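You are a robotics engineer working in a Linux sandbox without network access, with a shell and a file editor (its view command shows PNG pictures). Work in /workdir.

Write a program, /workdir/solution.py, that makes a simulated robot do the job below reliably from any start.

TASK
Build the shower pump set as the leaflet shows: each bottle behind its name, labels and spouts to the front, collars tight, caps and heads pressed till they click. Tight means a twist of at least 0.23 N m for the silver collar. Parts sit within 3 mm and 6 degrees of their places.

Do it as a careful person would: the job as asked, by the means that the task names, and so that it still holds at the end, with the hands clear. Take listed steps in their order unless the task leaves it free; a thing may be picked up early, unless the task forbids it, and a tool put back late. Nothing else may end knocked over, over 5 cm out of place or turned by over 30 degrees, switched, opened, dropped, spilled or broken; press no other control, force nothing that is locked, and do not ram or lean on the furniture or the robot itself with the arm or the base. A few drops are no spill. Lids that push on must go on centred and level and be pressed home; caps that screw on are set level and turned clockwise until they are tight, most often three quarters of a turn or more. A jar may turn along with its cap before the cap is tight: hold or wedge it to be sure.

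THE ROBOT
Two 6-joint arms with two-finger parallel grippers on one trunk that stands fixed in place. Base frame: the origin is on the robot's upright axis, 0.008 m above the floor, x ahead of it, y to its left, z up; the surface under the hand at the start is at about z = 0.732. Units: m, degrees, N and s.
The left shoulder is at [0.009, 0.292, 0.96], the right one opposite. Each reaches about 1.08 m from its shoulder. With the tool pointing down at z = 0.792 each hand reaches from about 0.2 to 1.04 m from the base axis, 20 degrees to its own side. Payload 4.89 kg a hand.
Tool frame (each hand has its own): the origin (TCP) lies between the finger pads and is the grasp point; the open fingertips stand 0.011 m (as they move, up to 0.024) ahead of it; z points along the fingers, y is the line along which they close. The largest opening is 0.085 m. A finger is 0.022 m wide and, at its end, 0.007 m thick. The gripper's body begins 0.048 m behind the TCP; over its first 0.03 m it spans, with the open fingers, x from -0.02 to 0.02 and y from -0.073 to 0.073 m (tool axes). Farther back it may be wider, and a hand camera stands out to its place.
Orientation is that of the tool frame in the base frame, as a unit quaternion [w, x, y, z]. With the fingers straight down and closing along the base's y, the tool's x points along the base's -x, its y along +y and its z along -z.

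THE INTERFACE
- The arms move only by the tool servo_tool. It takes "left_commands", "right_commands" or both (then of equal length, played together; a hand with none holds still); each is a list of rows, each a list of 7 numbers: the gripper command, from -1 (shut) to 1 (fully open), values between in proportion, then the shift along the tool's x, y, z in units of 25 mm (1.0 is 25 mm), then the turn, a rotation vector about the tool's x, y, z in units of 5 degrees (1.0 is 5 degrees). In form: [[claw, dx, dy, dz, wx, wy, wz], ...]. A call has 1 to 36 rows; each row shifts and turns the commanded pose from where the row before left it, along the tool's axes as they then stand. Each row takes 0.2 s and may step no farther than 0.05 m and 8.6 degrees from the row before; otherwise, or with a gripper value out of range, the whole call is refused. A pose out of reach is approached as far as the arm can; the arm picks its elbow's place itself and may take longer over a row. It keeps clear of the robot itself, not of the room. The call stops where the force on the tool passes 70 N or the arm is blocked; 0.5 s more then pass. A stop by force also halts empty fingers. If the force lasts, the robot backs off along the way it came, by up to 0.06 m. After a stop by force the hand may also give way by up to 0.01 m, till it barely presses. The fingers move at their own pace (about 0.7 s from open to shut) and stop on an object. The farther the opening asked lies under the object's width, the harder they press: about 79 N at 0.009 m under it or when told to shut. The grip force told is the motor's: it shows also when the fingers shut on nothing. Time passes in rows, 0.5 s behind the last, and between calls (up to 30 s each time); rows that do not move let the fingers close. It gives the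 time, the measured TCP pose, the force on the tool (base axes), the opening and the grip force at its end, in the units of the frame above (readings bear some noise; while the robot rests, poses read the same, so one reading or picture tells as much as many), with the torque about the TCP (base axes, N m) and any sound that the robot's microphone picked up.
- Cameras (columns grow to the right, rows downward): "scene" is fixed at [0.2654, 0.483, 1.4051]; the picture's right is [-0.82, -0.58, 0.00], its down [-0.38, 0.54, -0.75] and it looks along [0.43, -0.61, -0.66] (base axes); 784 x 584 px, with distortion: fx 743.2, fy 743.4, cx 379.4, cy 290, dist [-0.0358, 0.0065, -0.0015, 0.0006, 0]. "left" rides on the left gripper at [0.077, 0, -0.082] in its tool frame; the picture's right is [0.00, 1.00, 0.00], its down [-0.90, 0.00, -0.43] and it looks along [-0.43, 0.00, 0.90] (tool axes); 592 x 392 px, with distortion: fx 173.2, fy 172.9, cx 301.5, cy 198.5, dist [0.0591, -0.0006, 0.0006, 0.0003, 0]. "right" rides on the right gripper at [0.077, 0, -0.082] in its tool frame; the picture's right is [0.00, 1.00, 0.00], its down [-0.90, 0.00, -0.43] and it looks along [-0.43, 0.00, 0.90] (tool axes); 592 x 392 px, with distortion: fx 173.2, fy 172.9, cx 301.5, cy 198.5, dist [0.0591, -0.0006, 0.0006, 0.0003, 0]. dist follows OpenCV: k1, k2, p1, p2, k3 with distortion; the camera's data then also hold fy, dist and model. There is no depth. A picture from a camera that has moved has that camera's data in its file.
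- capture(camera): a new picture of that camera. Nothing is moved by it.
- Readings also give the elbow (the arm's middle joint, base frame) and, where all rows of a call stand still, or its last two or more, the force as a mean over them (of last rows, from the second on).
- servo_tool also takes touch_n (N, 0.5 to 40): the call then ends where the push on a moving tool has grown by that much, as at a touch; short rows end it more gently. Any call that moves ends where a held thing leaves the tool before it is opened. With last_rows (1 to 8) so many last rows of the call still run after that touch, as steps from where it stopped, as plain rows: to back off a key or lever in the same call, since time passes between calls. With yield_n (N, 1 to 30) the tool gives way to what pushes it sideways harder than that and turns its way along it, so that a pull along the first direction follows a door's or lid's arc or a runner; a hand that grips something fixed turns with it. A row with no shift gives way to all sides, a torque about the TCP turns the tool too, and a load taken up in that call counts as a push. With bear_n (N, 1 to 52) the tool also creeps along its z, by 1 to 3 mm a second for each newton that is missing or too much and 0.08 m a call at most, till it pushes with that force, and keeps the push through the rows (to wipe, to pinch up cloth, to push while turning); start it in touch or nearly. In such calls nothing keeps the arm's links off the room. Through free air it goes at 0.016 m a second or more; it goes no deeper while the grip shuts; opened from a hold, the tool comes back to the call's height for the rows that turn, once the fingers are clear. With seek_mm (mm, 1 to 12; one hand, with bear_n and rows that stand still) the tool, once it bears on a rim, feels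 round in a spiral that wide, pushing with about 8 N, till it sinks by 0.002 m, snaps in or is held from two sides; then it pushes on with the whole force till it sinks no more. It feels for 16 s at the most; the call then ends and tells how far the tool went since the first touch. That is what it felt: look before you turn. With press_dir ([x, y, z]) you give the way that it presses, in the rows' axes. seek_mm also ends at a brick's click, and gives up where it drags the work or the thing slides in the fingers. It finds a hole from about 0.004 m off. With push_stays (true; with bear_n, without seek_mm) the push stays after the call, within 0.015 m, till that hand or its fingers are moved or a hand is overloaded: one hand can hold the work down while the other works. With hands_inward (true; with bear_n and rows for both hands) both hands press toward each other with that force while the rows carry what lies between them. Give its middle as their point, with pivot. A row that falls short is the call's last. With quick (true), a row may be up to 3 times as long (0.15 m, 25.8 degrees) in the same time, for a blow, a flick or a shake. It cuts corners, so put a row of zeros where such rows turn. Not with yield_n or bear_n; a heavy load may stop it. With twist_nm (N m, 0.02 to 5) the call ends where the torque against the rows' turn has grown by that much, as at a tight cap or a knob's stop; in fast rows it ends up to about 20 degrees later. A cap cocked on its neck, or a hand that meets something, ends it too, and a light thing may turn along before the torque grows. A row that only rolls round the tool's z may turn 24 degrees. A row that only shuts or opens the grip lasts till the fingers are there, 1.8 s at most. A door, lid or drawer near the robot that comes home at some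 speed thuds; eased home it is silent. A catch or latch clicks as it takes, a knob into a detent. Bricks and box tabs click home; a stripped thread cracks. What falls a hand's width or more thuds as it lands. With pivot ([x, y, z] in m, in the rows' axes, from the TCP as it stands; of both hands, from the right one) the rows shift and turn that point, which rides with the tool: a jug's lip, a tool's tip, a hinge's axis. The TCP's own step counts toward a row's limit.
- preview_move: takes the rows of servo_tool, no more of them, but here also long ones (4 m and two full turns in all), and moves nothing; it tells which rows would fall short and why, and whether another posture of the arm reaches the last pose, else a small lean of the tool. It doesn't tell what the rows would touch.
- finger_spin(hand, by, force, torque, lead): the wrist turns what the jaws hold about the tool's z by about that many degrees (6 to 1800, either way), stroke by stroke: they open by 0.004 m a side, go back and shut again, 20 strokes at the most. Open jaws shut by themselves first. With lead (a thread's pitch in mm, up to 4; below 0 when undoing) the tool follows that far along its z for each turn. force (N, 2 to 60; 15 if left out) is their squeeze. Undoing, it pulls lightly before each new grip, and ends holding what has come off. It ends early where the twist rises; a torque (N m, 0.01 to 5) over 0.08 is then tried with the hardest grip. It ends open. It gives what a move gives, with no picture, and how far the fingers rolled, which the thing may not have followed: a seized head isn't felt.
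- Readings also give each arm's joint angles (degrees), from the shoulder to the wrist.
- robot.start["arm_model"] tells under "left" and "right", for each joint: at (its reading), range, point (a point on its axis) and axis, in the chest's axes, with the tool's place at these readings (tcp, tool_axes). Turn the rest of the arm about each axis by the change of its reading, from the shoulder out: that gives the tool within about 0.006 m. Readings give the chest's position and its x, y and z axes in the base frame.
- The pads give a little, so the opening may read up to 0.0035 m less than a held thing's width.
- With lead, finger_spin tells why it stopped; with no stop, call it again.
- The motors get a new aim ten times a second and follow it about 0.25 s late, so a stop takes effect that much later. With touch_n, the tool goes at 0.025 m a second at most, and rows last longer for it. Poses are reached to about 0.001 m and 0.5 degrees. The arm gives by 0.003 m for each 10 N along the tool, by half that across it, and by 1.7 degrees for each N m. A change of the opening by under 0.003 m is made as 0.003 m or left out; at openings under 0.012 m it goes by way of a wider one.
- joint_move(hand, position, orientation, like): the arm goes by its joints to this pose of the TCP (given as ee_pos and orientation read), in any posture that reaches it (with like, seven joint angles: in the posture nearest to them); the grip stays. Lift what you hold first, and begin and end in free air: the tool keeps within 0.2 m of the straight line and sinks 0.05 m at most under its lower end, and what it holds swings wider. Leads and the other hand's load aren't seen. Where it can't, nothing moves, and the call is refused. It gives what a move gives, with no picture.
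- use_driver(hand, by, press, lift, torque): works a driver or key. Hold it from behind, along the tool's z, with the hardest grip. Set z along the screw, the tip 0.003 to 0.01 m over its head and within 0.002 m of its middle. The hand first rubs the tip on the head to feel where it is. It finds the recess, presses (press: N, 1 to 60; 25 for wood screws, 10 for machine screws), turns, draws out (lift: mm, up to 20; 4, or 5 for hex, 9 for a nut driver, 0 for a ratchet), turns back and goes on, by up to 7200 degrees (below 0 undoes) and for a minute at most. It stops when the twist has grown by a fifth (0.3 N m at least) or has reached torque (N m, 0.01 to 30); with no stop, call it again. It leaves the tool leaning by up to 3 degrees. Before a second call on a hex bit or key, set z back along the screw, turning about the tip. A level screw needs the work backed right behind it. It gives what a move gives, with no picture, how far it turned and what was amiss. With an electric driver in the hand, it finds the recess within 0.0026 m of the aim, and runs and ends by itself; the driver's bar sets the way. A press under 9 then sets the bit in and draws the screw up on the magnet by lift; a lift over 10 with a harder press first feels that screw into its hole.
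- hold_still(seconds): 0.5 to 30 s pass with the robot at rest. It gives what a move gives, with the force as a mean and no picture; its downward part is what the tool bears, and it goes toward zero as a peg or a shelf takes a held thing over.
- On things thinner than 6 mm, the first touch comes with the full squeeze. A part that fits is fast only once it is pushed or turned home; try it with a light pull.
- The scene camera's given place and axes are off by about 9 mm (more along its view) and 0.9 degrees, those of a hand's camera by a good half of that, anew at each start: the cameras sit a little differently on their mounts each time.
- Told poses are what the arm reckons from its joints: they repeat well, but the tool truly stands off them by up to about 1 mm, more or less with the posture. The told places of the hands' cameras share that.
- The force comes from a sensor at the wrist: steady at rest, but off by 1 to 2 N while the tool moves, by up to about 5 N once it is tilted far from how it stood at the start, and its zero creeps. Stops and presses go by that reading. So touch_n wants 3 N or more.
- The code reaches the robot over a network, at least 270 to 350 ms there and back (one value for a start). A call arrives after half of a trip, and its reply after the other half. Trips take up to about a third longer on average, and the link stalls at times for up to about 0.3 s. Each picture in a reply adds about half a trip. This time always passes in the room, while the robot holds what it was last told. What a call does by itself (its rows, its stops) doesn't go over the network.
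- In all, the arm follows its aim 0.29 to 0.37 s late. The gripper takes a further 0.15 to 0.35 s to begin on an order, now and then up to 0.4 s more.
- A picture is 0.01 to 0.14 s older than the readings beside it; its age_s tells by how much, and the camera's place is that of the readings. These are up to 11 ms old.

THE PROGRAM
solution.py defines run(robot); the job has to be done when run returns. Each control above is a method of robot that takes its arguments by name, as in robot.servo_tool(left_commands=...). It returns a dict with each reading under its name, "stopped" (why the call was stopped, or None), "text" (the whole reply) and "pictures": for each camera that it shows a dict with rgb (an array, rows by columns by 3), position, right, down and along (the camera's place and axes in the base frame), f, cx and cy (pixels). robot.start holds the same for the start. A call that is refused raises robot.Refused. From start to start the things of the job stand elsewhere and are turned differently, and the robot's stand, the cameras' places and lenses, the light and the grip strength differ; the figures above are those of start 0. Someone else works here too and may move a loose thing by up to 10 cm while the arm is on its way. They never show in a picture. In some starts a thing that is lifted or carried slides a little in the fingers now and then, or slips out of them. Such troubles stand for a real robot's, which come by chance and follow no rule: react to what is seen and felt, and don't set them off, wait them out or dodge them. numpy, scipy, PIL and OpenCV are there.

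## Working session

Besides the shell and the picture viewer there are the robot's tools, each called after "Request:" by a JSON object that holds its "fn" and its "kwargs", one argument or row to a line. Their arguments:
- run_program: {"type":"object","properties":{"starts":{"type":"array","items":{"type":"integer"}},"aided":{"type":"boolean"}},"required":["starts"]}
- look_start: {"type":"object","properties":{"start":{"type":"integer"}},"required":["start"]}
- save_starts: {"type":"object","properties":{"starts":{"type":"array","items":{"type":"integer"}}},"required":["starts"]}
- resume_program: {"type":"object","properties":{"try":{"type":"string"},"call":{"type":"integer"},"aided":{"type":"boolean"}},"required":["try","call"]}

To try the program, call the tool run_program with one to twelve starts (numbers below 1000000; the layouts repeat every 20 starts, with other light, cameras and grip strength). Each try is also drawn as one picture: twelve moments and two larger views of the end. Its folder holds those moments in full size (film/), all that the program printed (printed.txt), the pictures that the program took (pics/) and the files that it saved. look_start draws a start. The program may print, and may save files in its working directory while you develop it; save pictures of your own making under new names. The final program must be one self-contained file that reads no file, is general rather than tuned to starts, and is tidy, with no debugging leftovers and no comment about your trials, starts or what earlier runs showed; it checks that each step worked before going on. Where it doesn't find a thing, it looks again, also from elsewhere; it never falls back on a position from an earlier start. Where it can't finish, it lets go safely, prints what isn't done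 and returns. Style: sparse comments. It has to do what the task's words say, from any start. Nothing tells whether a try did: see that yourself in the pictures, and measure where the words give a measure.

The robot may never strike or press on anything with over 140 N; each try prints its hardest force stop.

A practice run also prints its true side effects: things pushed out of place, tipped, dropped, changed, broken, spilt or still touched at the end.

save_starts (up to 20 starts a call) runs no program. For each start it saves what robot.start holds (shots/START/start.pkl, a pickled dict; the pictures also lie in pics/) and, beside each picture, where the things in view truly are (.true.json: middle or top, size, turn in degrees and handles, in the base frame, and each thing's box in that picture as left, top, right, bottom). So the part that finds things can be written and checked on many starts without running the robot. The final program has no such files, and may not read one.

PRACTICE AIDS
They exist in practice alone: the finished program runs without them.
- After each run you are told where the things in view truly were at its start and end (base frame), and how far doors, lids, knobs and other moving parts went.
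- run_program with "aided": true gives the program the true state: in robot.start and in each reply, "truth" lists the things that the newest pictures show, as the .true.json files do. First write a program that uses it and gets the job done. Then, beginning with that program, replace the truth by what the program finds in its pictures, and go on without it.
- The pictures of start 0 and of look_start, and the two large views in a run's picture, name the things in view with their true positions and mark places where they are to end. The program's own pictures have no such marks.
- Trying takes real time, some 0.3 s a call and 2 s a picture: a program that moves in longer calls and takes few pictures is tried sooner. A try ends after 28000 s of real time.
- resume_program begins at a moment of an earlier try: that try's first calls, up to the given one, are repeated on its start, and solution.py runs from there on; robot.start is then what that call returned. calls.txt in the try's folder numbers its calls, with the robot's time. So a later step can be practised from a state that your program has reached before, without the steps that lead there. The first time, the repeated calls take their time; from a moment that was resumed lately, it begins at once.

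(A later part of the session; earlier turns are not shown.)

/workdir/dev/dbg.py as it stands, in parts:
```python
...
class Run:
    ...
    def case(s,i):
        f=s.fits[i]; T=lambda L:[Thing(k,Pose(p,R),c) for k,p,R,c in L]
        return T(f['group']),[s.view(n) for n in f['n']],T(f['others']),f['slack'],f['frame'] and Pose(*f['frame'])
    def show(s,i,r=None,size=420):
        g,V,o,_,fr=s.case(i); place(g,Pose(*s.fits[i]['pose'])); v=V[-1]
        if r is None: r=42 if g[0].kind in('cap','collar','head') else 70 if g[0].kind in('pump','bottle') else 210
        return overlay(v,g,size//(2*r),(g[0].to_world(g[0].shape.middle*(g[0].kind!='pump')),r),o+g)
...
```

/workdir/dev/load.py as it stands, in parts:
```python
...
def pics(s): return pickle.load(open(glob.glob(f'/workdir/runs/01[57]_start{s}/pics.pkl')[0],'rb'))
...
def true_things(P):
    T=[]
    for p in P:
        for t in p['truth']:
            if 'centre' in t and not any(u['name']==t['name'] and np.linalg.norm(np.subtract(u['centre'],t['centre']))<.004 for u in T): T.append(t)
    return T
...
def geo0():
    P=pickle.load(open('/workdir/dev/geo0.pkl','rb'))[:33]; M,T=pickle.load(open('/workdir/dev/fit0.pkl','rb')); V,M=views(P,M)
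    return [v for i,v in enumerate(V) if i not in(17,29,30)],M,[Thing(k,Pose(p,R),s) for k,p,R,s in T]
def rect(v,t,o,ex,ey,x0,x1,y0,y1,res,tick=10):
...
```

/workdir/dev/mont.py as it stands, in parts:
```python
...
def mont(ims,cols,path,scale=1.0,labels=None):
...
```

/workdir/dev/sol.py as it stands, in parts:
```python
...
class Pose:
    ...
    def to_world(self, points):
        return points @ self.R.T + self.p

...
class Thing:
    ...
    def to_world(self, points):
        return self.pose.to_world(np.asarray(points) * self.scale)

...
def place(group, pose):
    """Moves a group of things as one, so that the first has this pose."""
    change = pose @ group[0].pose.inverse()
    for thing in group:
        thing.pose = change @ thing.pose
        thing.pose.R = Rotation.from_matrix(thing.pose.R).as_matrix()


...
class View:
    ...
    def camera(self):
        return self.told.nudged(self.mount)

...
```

View /workdir/pics/m.png

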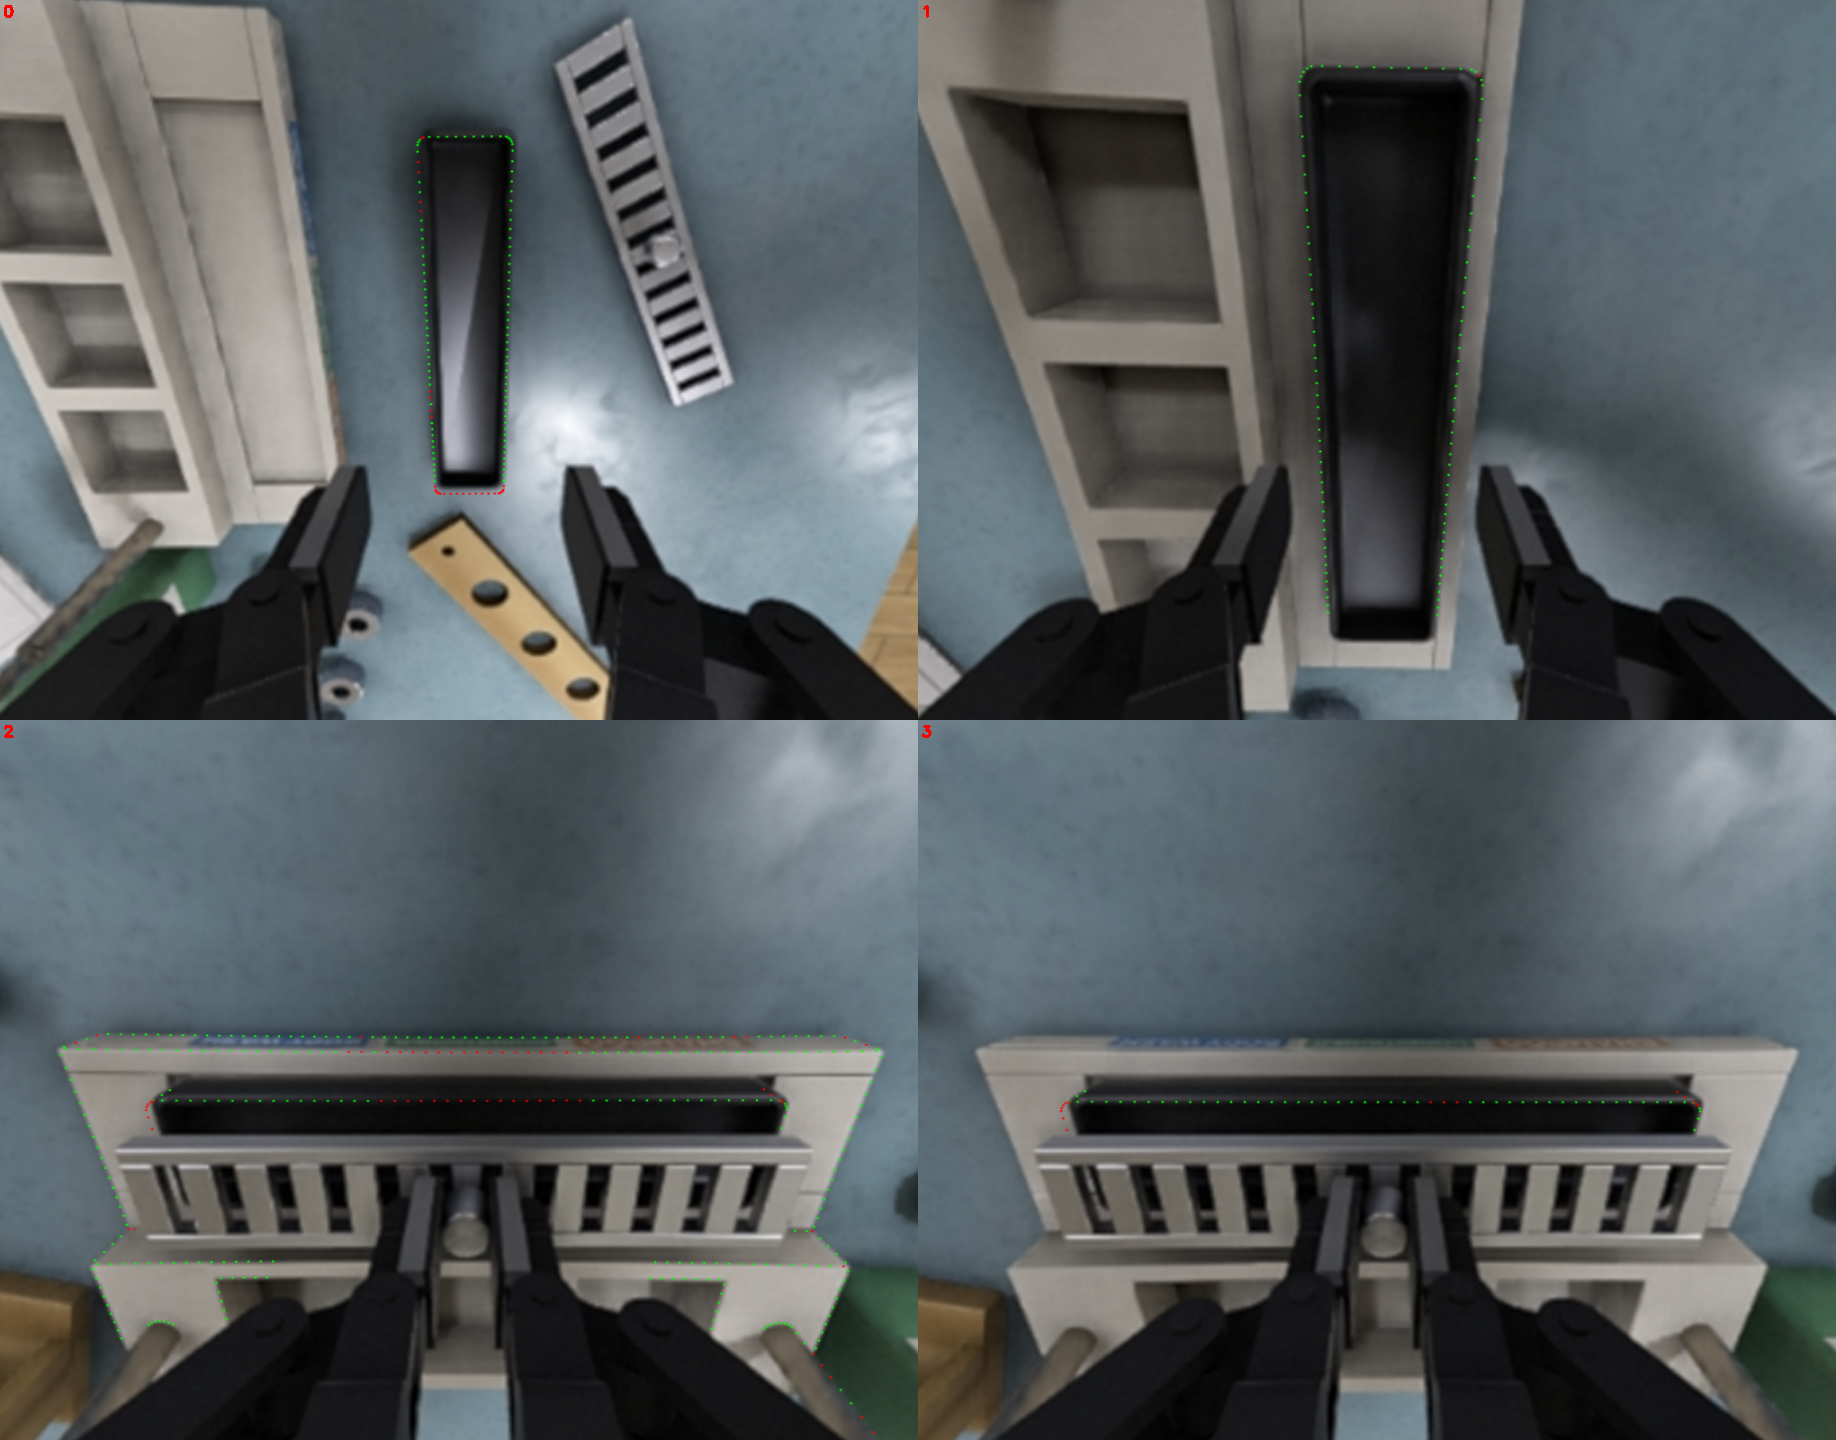

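```bash
cd /workdir && cat > dev/t1.py <<'E'
from dbg import *
R=Run('018_start20'); ims=[]
g,V,o,_,fr=R.case(28); place(g,Pose(*R.fits[28]['pose'])); st=g[0]
ims+=[rect(V[0],st,(0,-36,30.5),(1,0,0),(0,1,0),a,a+40,-35,5,.1,5) for a in(-112,72)]
g,V,o,_,fr=R.case(13); place(g,Pose(*R.fits[13]['pose'])); st=g[0]
ims+=[rect(V[0],st,(0,-36,30.5),(1,0,0),(0,1,0),a,a+40,-27,27,.1,5) for a in(-112,72)]
g,V,o,_,fr=R.case(1); st=g[0]
ims+=[rect(V[0],st,(0,0,16.5),(1,0,0),(0,1,0),a,a+40,-27,27,.1,5) for a in(-112,)]
V,M,th=geo0(); t=[t for t in th if t.kind=='tray'][0]
for v in sorted(V,key=lambda v:np.linalg.norm(v.camera.p-t.to_world([.09,0,0])))[:3]: ims+=[rect(v,t,(0,0,16.5),(1,0,0),(0,1,0),72,112,-27,27,.1,5)]
mont(ims,4,'pics/m.png',1)
print([(t['name'],t['size'],t['foot_top_z']) for t in true_things(pics(20)[:12]) if 'drip' in t['name'] or 'stand' in t['name']])
E
python dev/t1.py; cat dev/t_dims.py | head -30
```

```text
[('pump stand', [0.253, 0.134, 0.137], [0.732, 0.869]), ('black drip tray', [0.192, 0.043, 0.017], [0.732, 0.749]), ('drip grate', [0.183, 0.033, 0.024], [0.732, 0.756])]
from load import *
V,M,th=geo0(); K=lambda k:[t for t in th if t.kind==k]
pm=sorted(K('pump'),key=lambda t:t.pose.p[1]); s=th[0].scale
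if not K('rack'): th.append(Thing('rack',Pose([*pm[1].pose.p[:2],.732],turn(-115)),s))
if not K('cap'):
  for v,uv in((V[18],(170/.55,(715-648)/.55)),(V[27],((1182-978)/.55,(890-864)/.55))):
    c=v.camera; d=c.R@v.rays(np.array([uv]))[0]; p=c.p+d*(.742-c.p[2])/d[2]; t=Thing('cap',Pose([*p[:2],.732]),s); print(fit([t],V,th,spread(3,3)),t.pose.p); th.append(t)
D={
'bottle':("Shape([np.r_[block(w,w,z0,sh,corner=c),oblong(w2,w2,nk,c-2)],lathe((r,nk),(r,top))],[circle(ri,top),front_patch(lw,l0,l1,-w-.05)],4)",dict(w=24,z0=.5,sh=96,w2=22,c=6,r=11.7,nk=99,top=123.5,ri=9.4,lw=18,l0=27,l1=80)),
'cap':("Shape([lathe((r,0),(r,a),(r1,b),(r2,c))])",dict(r=9.3,a=15.5,r1=7.8,b=18.5,r2=3.5,c=20.5)),
'head':("Shape([lathe((r,0),(r,h1),(r1,h)),np.r_[block(w,(l-10)/2,a+1,b-1,y=-(l+10)/2),block(w-1,(l-10)/2-.5,a,b,y=-(l+10)/2+.5)]])",dict(r=11,r1=9.5,h1=18.5,h=20,w=3.6,l=46,a=13.5,b=19.6)),
}
def setshape(k):
    e,d=D[k]; sh=eval(e,{**vars(sol),**d})
    for t in K(k): t.shape=sh
for k in D: setshape(k)
def score(k):
    setshape(k); a=b=0
    for t in K(k):
        near=[o for o in th if np.linalg.norm(o.pose.p[:2]-t.pose.p[:2])<.07]
        for v in sorted(V,key=lambda v:np.linalg.norm(v.camera.p-t.pose.p))[:12 if len(K(k))<2 else 6]:
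            m=Match(t,v,near); a+=m.weight@(m.trust*np.exp(-.5*(m.peaks/.7)**2)).max(1); b+=m.weight.sum()
    return a/b
for it in range(1,4):
    for t in th: fit([t],V,th,spread(2,2,1*(t.kind=='pump'),0,0,2))
    print(truth_cal(V,M,th,1,(0,0)),th[0].scale)
    for k,(e,d) in D.items():
        for n in d:
            x0=d[n]; c=x0+np.array([-2,-1,-.5,0,.5,1,2] if it==0 else [-1,-.5,-.25,0,.25,.5,1])*(.15 if (k,n)==('grate','p') else 1); sc=[]
            for x in c: d[n]=x; sc.append(score(k)-.001*abs(x-x0))
```

View /workdir/pics/m.png

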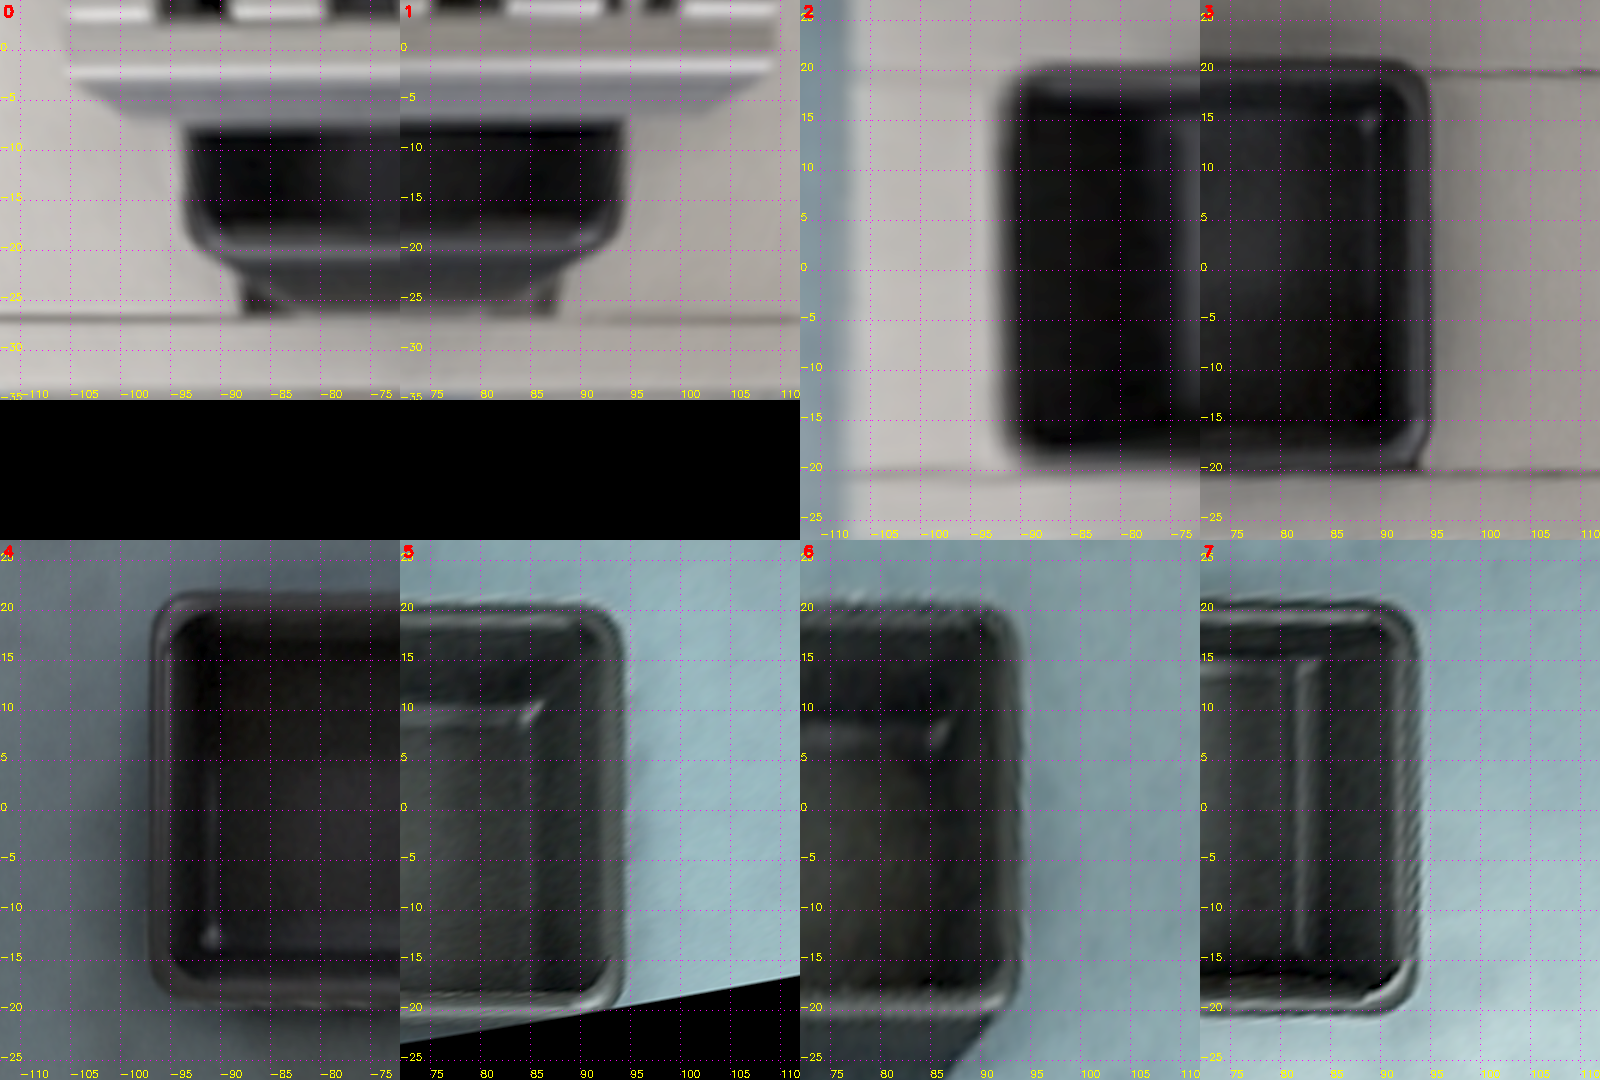

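```bash
cd /workdir && grep -B9 "bottle has moved" runs/018_start20/log.txt | cut -c1-130 | head -24;  sed -n '/== install @[0-9]* cap 1/,/TROUBLE/p' runs/018_start20/log.txt | grep -v sightings | cut -c1-120 | head -75
```

```text
== install @125 bottle 1
 pick @125 left bottle 761.9 -8.3 732.2 y86 t0 [0.0 0.0 130.8 y90 t180]
   #126 t264 l travel n14 g34 -> 761.9 -6.9 902.0 y-3.6 F -0.4 0.3 1.1 T 0.03 gap 35.2/0  
  fit78 @127 track bottle 0.40 d 0.3 -0.4 0.0 r 0.0 0.0 -0.5
  fit79 @127 sightings bottle 0.40 d -0.7 0.6 0.0 r 0.0 0.0 -1.6
   #128 t266 l go n2 g34 -> 762.7 -9.0 900.5 y-4.4 F 0.0 0.7 1.1 T 0.03 gap 35.2/0  
   #129 t269 l feel n8 g34 touch_n=5 -> 761.7 -9.2 862.6 y-4.5 F 0.1 0.6 1.0 T 0.02 gap 35.2/0  
  fit83 @130 track bottle 0.33 d 0.4 -0.4 0.0 r 0.0 0.0 -0.6
  fit84 @130 sightings bottle 0.32 d -0.3 0.7 0.0 r 0.0 0.0 -1.0
TROUBLE ('bottle', 1) the bottle has moved
--
== install @130 bottle 1
 pick @130 left bottle 762.2 -8.7 732.2 y86 t0 [0.0 0.0 130.8 y90 t180]
   #131 t273 l travel n8 g34 -> 761.5 -8.1 902.1 y-4.5 F 0.4 0.6 0.2 T 0.01 gap 35.2/0  
  fit88 @132 track bottle 0.36 d 0.3 -0.1 0.0 r 0.0 0.0 -1.4
  fit89 @132 sightings bottle 0.37 d 1.5 -0.9 0.0 r 0.0 0.0 1.3
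   #133 t275 l go n2 g34 -> 762.8 -9.7 899.6 y-5.5 F 0.2 1.2 0.3 T 0.01 gap 35.2/0  
   #134 t277 l feel n8 g34 touch_n=5 -> 762.9 -8.5 863.0 y-5.5 F 0.2 0.6 1.0 T 0.02 gap 35.2/0  
  fit93 @135 track bottle 0.32 d 0.1 -0.1 0.0 r 0.0 0.0 0.4
  fit94 @135 sightings bottle 0.35 d 1.4 1.5 0.0 r 0.0 0.0 1.5
TROUBLE ('bottle', 1) the bottle has moved
== install @219 cap 1
 pick @219 right cap 504.9 -510.6 732.2 y-0 t0 [0.0 0.0 27.4 y180 t180]
   #220 t440 l park n26 g0 -> 380.3 620.1 1078.7 y0.2 F 0.3 0.2 0.7 T 0.0 gap 0.0/60  
   #221 t444 r travel n12 g29 -> 505.1 -510.3 901.9 y-0.2 F -0.2 0.2 -0.4 T 0.01 gap 28.8/0  
  fit178 @222 track cap 0.64 d 0.2 -0.5 -0.0 r 0.0 0.0 0.0
   #223 t446 r go n5 g29 -> 504.9 -511.0 795.8 y-0.6 F 0.6 0.5 0.0 T 0.0 gap 28.8/0  
   #224 t449 r feel n8 g29 touch_n=5 -> 505.5 -511.4 760.3 y-0.7 F 0.2 -0.1 0.0 T 0.01 gap 28.8/0  
  fit179 @225 track cap 0.33 d 0.3 -0.0 -0.0 r 0.0 0.0 0.0
   #226 t451 r grip n1 g10 -> 505.6 -511.4 760.4 y-0.7 F 0.2 0.0 0.2 T 0.02 gap 18.7/65  
 insert @226 right cap 505.4 -511.4 732.2 y-0 t0 [111.2 34.4 126.9 y90 t0]
   #227 t456 r travel n18 g10 -> 460.0 -278.4 914.7 y-6.7 F -0.2 -0.3 -0.3 T 0.0 gap 18.7/65  
  fit184 @228 track stand 0.62 d 0.5 0.9 0.0 r -0.0 -0.0 -0.0
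  fit185 @228 held_at cap 0.39 d 0.1 0.1 0.0 r 0.0 -0.0 -0.0
  fit186 @228 held_at cap 0.40 d 6.1 0.0 4.1 r 0.0 -1.5 0.0
  fit187 @228 sight stand 0.65 d -0.8 -0.9 1.3 r 0.0 -0.2 -0.0
   #229 t458 r go n2 g10 -> 461.2 -278.7 911.5 y-7.1 F -0.2 -0.2 0.5 T -0.01 gap 18.7/65  
  fit188 @230 held_at cap 0.26 d -0.1 0.1 -0.0 r 0.0 0.0 0.0
  fit189 @230 held_at cap 0.44 d 5.9 0.0 3.9 r 0.0 -1.5 0.0
  fit190 @230 sight stand 0.64 d -0.4 0.0 1.1 r 0.0 -0.2 0.0
   #231 t460 r align n1 g10 -> 455.7 -277.6 909.2 y-7.1 F 0.0 -0.4 -0.2 T -0.01 gap 18.7/65  
   #232 t461 r align n1 g10 -> 455.3 -278.7 907.0 y-7.1 F -0.5 0.3 -0.3 T 0.01 gap 18.7/65  
   #233 t462 r align n1 g10 -> 454.5 -277.4 905.2 y-7.1 F -0.1 -0.1 0.2 T 0.0 gap 18.7/64  
   #234 t463 r align n1 g10 -> 454.4 -277.8 903.3 y-6.7 F -0.1 -0.1 0.2 T 0.01 gap 18.7/64  
   #235 t464 r align n1 g10 -> 455.6 -279.0 901.1 y-7.1 F 0.1 0.0 -0.1 T 0.0 gap 18.7/65  
   #236 t465 r align n1 g10 -> 454.7 -277.7 899.3 y-7.1 F 0.2 -0.1 -0.3 T 0.0 gap 18.7/64  
   #237 t467 r feel n8 g10 touch_n=5 -> 455.4 -277.6 897.2 y-7.1 F 0.1 0.2 0.4 T 0.01 gap 18.7/65 stopped in row 4 (righ
   #238 t468 r go n2 g10 -> 455.3 -277.7 907.4 y-6.4 F -0.5 -0.2 -0.6 T -0.03 gap 18.7/65  
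  fit191 @239 held_at cap 0.42 d -0.1 -0.0 -0.0 r -0.0 0.0 -0.0
  fit192 @239 held_at cap 0.62 d 3.1 0.0 2.2 r 0.0 -0.6 0.0
  fit193 @239 sight stand 0.64 d -0.4 -0.2 0.9 r 0.0 -0.1 0.0
   #240 t470 r align n1 g10 -> 452.0 -278.1 905.3 y-7.0 F -0.4 -0.3 -0.6 T -0.02 gap 18.7/64  
   #241 t471 r align n1 g10 -> 452.1 -278.3 903.9 y-6.9 F -0.3 0.1 -0.1 T 0.0 gap 18.7/65  
   #242 t472 r align n1 g10 -> 453.1 -278.5 902.0 y-6.9 F -0.2 0.3 0.3 T 0.0 gap 18.7/64  
   #243 t474 r align n1 g10 -> 452.1 -278.5 899.8 y-7.5 F 0.0 0.5 -0.5 T 0.0 gap 18.7/64  
   #244 t475 r align n1 g10 -> 452.3 -277.6 897.8 y-6.9 F 0.3 0.0 -0.2 T -0.01 gap 18.7/64  
   #245 t476 r align n1 g10 -> 452.3 -277.6 897.6 y-7.0 F -0.9 -0.6 4.5 T -0.01 gap 18.7/65  
   #246 t477 r feel n8 g10 touch_n=5 -> 452.4 -277.9 897.6 y-6.9 F 0.4 -0.2 0.0 T -0.01 gap 18.7/65 stopped in row 3 (ri
   #247 t479 r go n2 g10 -> 453.3 -277.9 905.6 y-6.9 F -0.5 -0.3 -0.7 T -0.02 gap 18.7/65  
  fit194 @248 held_at cap 0.60 d -0.1 0.1 -0.0 r 0.0 0.0 -0.0
  fit195 @248 held_at cap 0.61 d 0.0 0.1 -0.2 r 0.0 -0.0 -0.0
  fit196 @248 sight stand 0.62 d -0.2 0.1 1.1 r 0.0 -0.1 -0.0
   #249 t480 r align n1 g10 -> 451.9 -278.7 903.2 y-6.9 F 0.0 -0.4 -0.6 T 0.0 gap 18.7/65  
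   #250 t482 r align n1 g10 -> 452.2 -277.5 901.2 y-6.9 F 0.1 -0.2 0.0 T -0.02 gap 18.7/64  
   #251 t483 r align n1 g10 -> 453.0 -278.7 899.0 y-7.5 F -0.2 -0.6 -0.1 T -0.01 gap 18.7/64  
   #252 t484 r align n1 g10 -> 452.2 -277.9 897.5 y-6.9 F 0.1 0.0 1.2 T 0.01 gap 18.7/65  
   #253 t485 r align n1 g10 -> 452.2 -277.9 897.5 y-7.0 F -0.5 -0.2 5.1 T 0.0 gap 18.7/65  
   #254 t486 r align n1 g10 -> 452.4 -277.9 897.5 y-7.0 F -1.4 -0.1 7.6 T 0.0 gap 18.7/64  
   #255 t488 r feel n8 g10 touch_n=5 -> 452.6 -277.9 897.6 y-6.9 F 0.3 -0.5 -0.1 T 0.01 gap 18.7/64 stopped in row 2 (ri
   #256 t489 r go n2 g10 -> 452.8 -277.8 905.5 y-7.0 F -0.1 -0.5 -0.7 T -0.02 gap 18.7/64  
TROUBLE ('cap', 1) the cap does not go into its seat
== install @263 cap 1
 pick @263 right cap 505.1 -511.0 732.2 y-0 t0 [0.0 0.0 27.4 y180 t180]
   #264 t505 r travel n12 g29 -> 506.0 -512.0 902.4 y-0.7 F -0.6 0.0 -0.4 T -0.02 gap 27.2/0  
  fit199 @265 track cap 0.23 d -2.2 -0.4 0.0 r 0.0 0.0 0.0
  fit204 @265 track cap 0.68 d 0.1 0.0 0.0 r 0.0 0.0 0.0
TROUBLE ('cap', 1) the cap has moved
== install @265 cap 1
 pick @265 right cap 495.2 -510.6 732.2 y-0 t0 [0.0 0.0 27.4 y180 t180]
   #266 t508 r travel n7 g29 -> 494.8 -510.1 902.4 y-0.7 F -0.1 -0.1 -0.2 T -0.01 gap 27.2/0  
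  fit205 @267 track cap 0.68 d 0.3 0.4 0.0 r 0.0 0.0 0.0
   #268 t511 r go n5 g29 -> 495.8 -510.5 796.0 y-0.3 F -0.4 -0.4 0.3 T -0.01 gap 27.2/0  
   #269 t514 r feel n8 g29 touch_n=5 -> 496.2 -510.6 760.4 y-0.3 F -0.4 0.1 0.2 T 0.0 gap 27.2/0  
  fit206 @270 track cap 0.32 d -0.7 -0.7 0.0 r 0.0 0.0 0.0
TROUBLE ('cap', 1) the cap has moved
== install @270 cap 1
 pick @270 right cap 495.5 -510.2 732.2 y-0 t0 [0.0 0.0 27.4 y180 t180]
   #271 t518 r travel n14 g29 -> 494.9 -510.6 902.0 y-0.3 F 0.0 -0.3 -0.1 T -0.03 gap 27.2/0  
  fit211 @272 track cap 0.67 d -0.1 -0.3 0.0 r 0.0 0.0 0.0
   #273 t521 r go n5 g29 -> 495.3 -509.6 796.4 y-0.3 F -0.3 -0.6 0.3 T 0.0 gap 27.2/0  
   #274 t523 r feel n8 g29 touch_n=5 -> 495.3 -510.3 759.7 y-0.3 F -0.6 -0.3 0.3 T 0.0 gap 27.2/0  
  fit212 @275 track cap 0.41 d -0.5 -0.5 0.0 r 0.0 0.0 0.0
   #276 t526 r grip n1 g10 -> 495.3 -510.3 759.9 y-0.8 F -0.8 -0.5 0.4 T 0.01 gap 18.7/58  
 insert @276 right cap 494.9 -510.3 732.2 y-0 t0 [111.2 34.4 126.9 y90 t0]
   #277 t530 r travel n18 g10 -> 459.8 -280.0 916.8 y-6.7 F -0.5 -0.8 -0.4 T -0.01 gap 18.7/58  
  fit217 @278 track stand 0.65 d 0.1 0.0 0.0 r 0.0 0.0 0.0
```

```bash
cd /workdir && grep -E "fit.* (track|held_at|inspect|sight) (cap|head|collar|pump)" runs/018_start20/log.txt | awk '{printf "%s:%s %s %s(%s,%s,%s); ", substr($1,4),substr($3,1,2),$4,$5,$7,$8,$9}'; python dev/dbg.py 018_start20 179:30 185:30 188:30 194:30 206:30 78:70 83:70 93:70
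```

```text
159:tr cap 0.61(0.1,-0.3,-0.0); 160:tr cap 0.42(-1.3,-0.0,0.0); 170:he cap 0.40(0.6,0.1,0.1); 171:he cap 0.42(0.7,0.1,0.2); 173:he cap 0.29(0.0,0.0,0.0); 174:he cap 0.22(4.4,-0.0,2.7); 177:in cap 0.43(0.2,0.0,0.1); 178:tr cap 0.64(0.2,-0.5,-0.0); 179:tr cap 0.33(0.3,-0.0,-0.0); 185:he cap 0.39(0.1,0.1,0.0); 186:he cap 0.40(6.1,0.0,4.1); 188:he cap 0.26(-0.1,0.1,-0.0); 189:he cap 0.44(5.9,0.0,3.9); 191:he cap 0.42(-0.1,-0.0,-0.0); 192:he cap 0.62(3.1,0.0,2.2); 194:he cap 0.60(-0.1,0.1,-0.0); 195:he cap 0.61(0.0,0.1,-0.2); 197:he cap 0.50(0.5,0.0,0.1); 198:he cap 0.41(0.6,0.0,0.3); 199:tr cap 0.23(-2.2,-0.4,0.0); 204:tr cap 0.68(0.1,0.0,0.0); 205:tr cap 0.68(0.3,0.4,0.0); 206:tr cap 0.32(-0.7,-0.7,0.0); 211:tr cap 0.67(-0.1,-0.3,0.0); 212:tr cap 0.41(-0.5,-0.5,0.0); 218:he cap 0.63(0.3,0.1,0.0); 219:he cap 0.64(0.5,0.1,0.2); 221:he cap 0.37(0.2,0.1,0.0); 222:he cap 0.42(6.2,-0.0,4.4); 225:in cap 0.59(-1.0,0.4,-0.1); 226:tr pump 0.57(-0.0,0.5,0.0); 231:tr pump 0.39(-0.5,-0.1,-0.0); 241:he pump 0.48(1.1,0.1,0.2); 242:he pump 0.52(-0.9,0.2,4.7); 245:he pump 0.36(0.3,-0.1,0.1); 246:he pump 0.37(-1.7,-0.1,3.1); 251:in pump 0.58(-0.6,-0.1,-0.0); 252:tr pump 0.56(0.0,0.4,0.0); 257:tr pump 0.47(-0.7,0.0,-0.0); 263:he pump 0.52(0.9,0.0,0.2); 264:he pump 0.58(-1.1,0.1,4.2); 267:he pump 0.37(-0.0,-0.1,0.1); 268:he pump 0.40(-2.0,-0.1,3.1); 273:in pump 0.59(-0.6,0.4,-0.0); 274:tr pump 0.58(-0.8,0.3,0.0); 279:tr pump 0.44(-0.6,0.1,-0.0); 289:he pump 0.46(1.1,0.1,0.1); 290:he pump 0.50(1.0,0.1,2.9); 293:he pump 0.32(0.4,0.0,0.1); 294:he pump 0.40(0.3,0.1,1.9); 299:in pump 0.54(-1.5,0.5,-0.0); 300:tr collar 0.54(-0.4,-0.1,0.0); 305:tr collar 0.64(-0.4,-0.2,0.0); 311:he collar 0.64(0.1,0.1,-0.4); 312:he collar 0.70(1.8,0.1,-2.9); 314:si pump 0.56(-0.3,-0.3,0.0); 315:he collar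 0.60(0.3,0.2,-0.2); 316:he collar 0.62(1.8,0.2,-2.3); 318:si pump 0.68(-0.2,-0.0,0.0); 320:si pump 0.32(-0.8,-0.2,0.0); 321:in collar 0.43(0.2,-0.3,0.0); 322:tr collar 0.52(-0.1,-0.0,0.0); 327:tr collar 0.63(-0.5,-0.6,0.0); 333:he collar 0.65(-0.1,-0.1,-0.4); 334:he collar 0.73(1.8,-0.2,-3.2); 336:si pump 0.64(0.0,-0.3,0.0); 337:he collar 0.59(0.2,-0.0,-0.2); 338:he collar 0.63(1.8,-0.0,-2.6); 340:si pump 0.79(-0.4,-0.2,0.0); 342:si pump 0.36(-1.4,-0.1,0.0); 343:in collar 0.48(-0.7,0.3,0.1); 344:tr collar 0.52(-0.3,-0.2,-0.0); 349:tr collar 0.63(-0.5,-0.0,0.0); 355:he collar 0.59(0.0,0.1,-0.3); 356:he collar 0.65(2.3,0.1,-3.4); 358:si pump 0.60(0.2,-0.3,-0.0); 359:he collar 0.56(0.3,-0.1,-0.2); 360:he collar 0.60(2.1,-0.2,-2.8); 362:si pump 0.78(-0.2,-0.1,0.0); 364:si pump 0.39(-0.6,-0.1,-0.0); 365:in collar 0.48(-0.3,-0.4,0.1); 366:tr head 0.77(-0.1,0.3,0.0); 367:tr head 0.56(-0.5,0.1,0.0); 377:he head 0.68(0.3,0.1,0.0); 378:he head 0.68(0.7,0.1,-0.4); 380:si pump 0.52(-0.7,-0.4,0.0); 381:he head 0.67(-0.0,0.0,-0.1); 382:he head 0.67(0.5,0.0,-0.9); 384:si pump 0.46(-0.1,-0.0,0.0); 386:si pump 0.40(-0.6,0.4,-0.0); 387:in head 0.78(-0.3,0.4,-0.3); 388:tr head 0.78(0.3,-0.0,0.0); 389:tr head 0.58(-0.6,-0.2,-0.0); 399:he head 0.69(-0.1,0.1,-0.1); 400:he head 0.71(0.6,0.1,-1.1); 402:si pump 0.46(-0.3,-0.3,0.0); 403:he head 0.65(0.3,0.0,-0.0); 404:he head 0.67(0.9,0.0,-1.0); 406:si pump 0.49(0.3,0.2,-0.0); 408:si pump 0.43(-0.7,0.4,-0.0); 409:in head 0.77(-0.6,-0.0,-0.1); 410:tr head 0.78(0.4,-0.3,0.0); 411:tr head 0.67(-0.0,-0.7,0.0); 417:he head 0.73(0.0,-0.2,-0.1); 418:he head 0.74(0.9,-0.0,-1.5); 420:si pump 0.49(-0.1,-0.3,0.0); 421:he head 0.76(0.0,-0.1,-0.0); 422:he head 0.75(1.0,-0.0,-1.5); 424:si pump 0.47(-0.2,0.0,0.0); 426:si pump 0.44(-0.7,0.2,0.0); 427:in head 0.73(-1.5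,0.4,-0.6); 
```

View /workdir/pics/m.png

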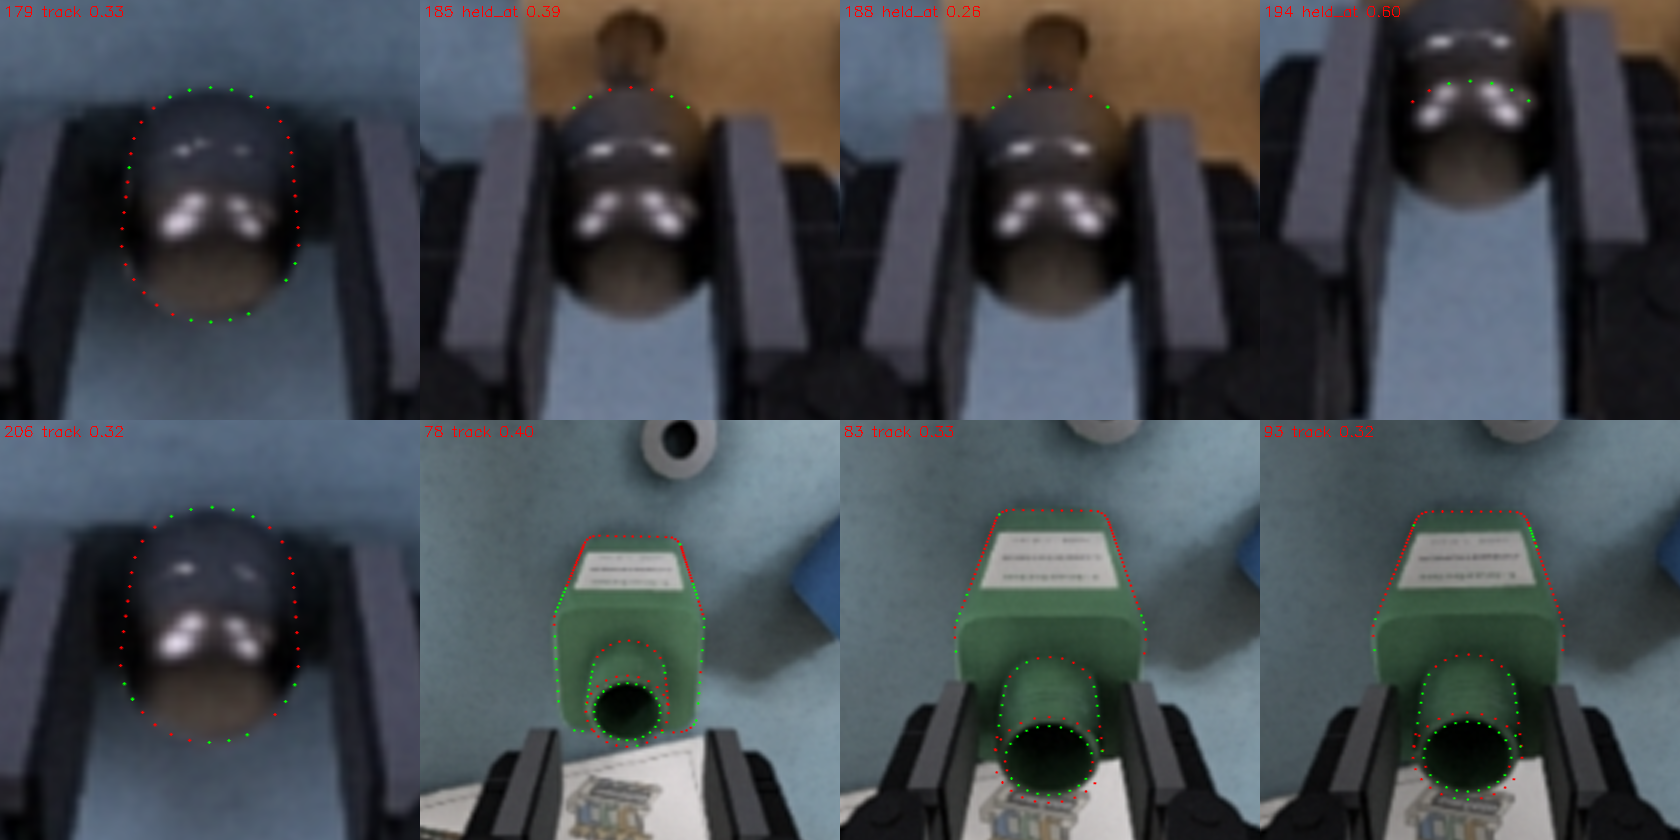

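```bash
cd /workdir && cat > dev/t1.py <<'E'
from dbg import *
R=Run('018_start20'); ims=[]
for i in (241,311):
    v=R.case(i)[1][0]; im=(255*(v.rgb/255)**.6).astype(np.uint8); im=cv2.resize(im,None,fx=2,fy=2); m=cv2.resize(v.open_area,None,fx=2,fy=2)>.5
    im[m^ndimage.binary_erosion(m)]=(255,0,0); ims.append(im[364:784,390:810])
ims+=[R.show(i,r) for i,r in((231,35),(241,35),(305,35),(311,35),(318,35),(321,35),(367,42),(377,42),(380,35),(427,35))]
mont(ims,4,'pics/m.png',1)
E
python dev/t1.py
```

```text
(no output)
```

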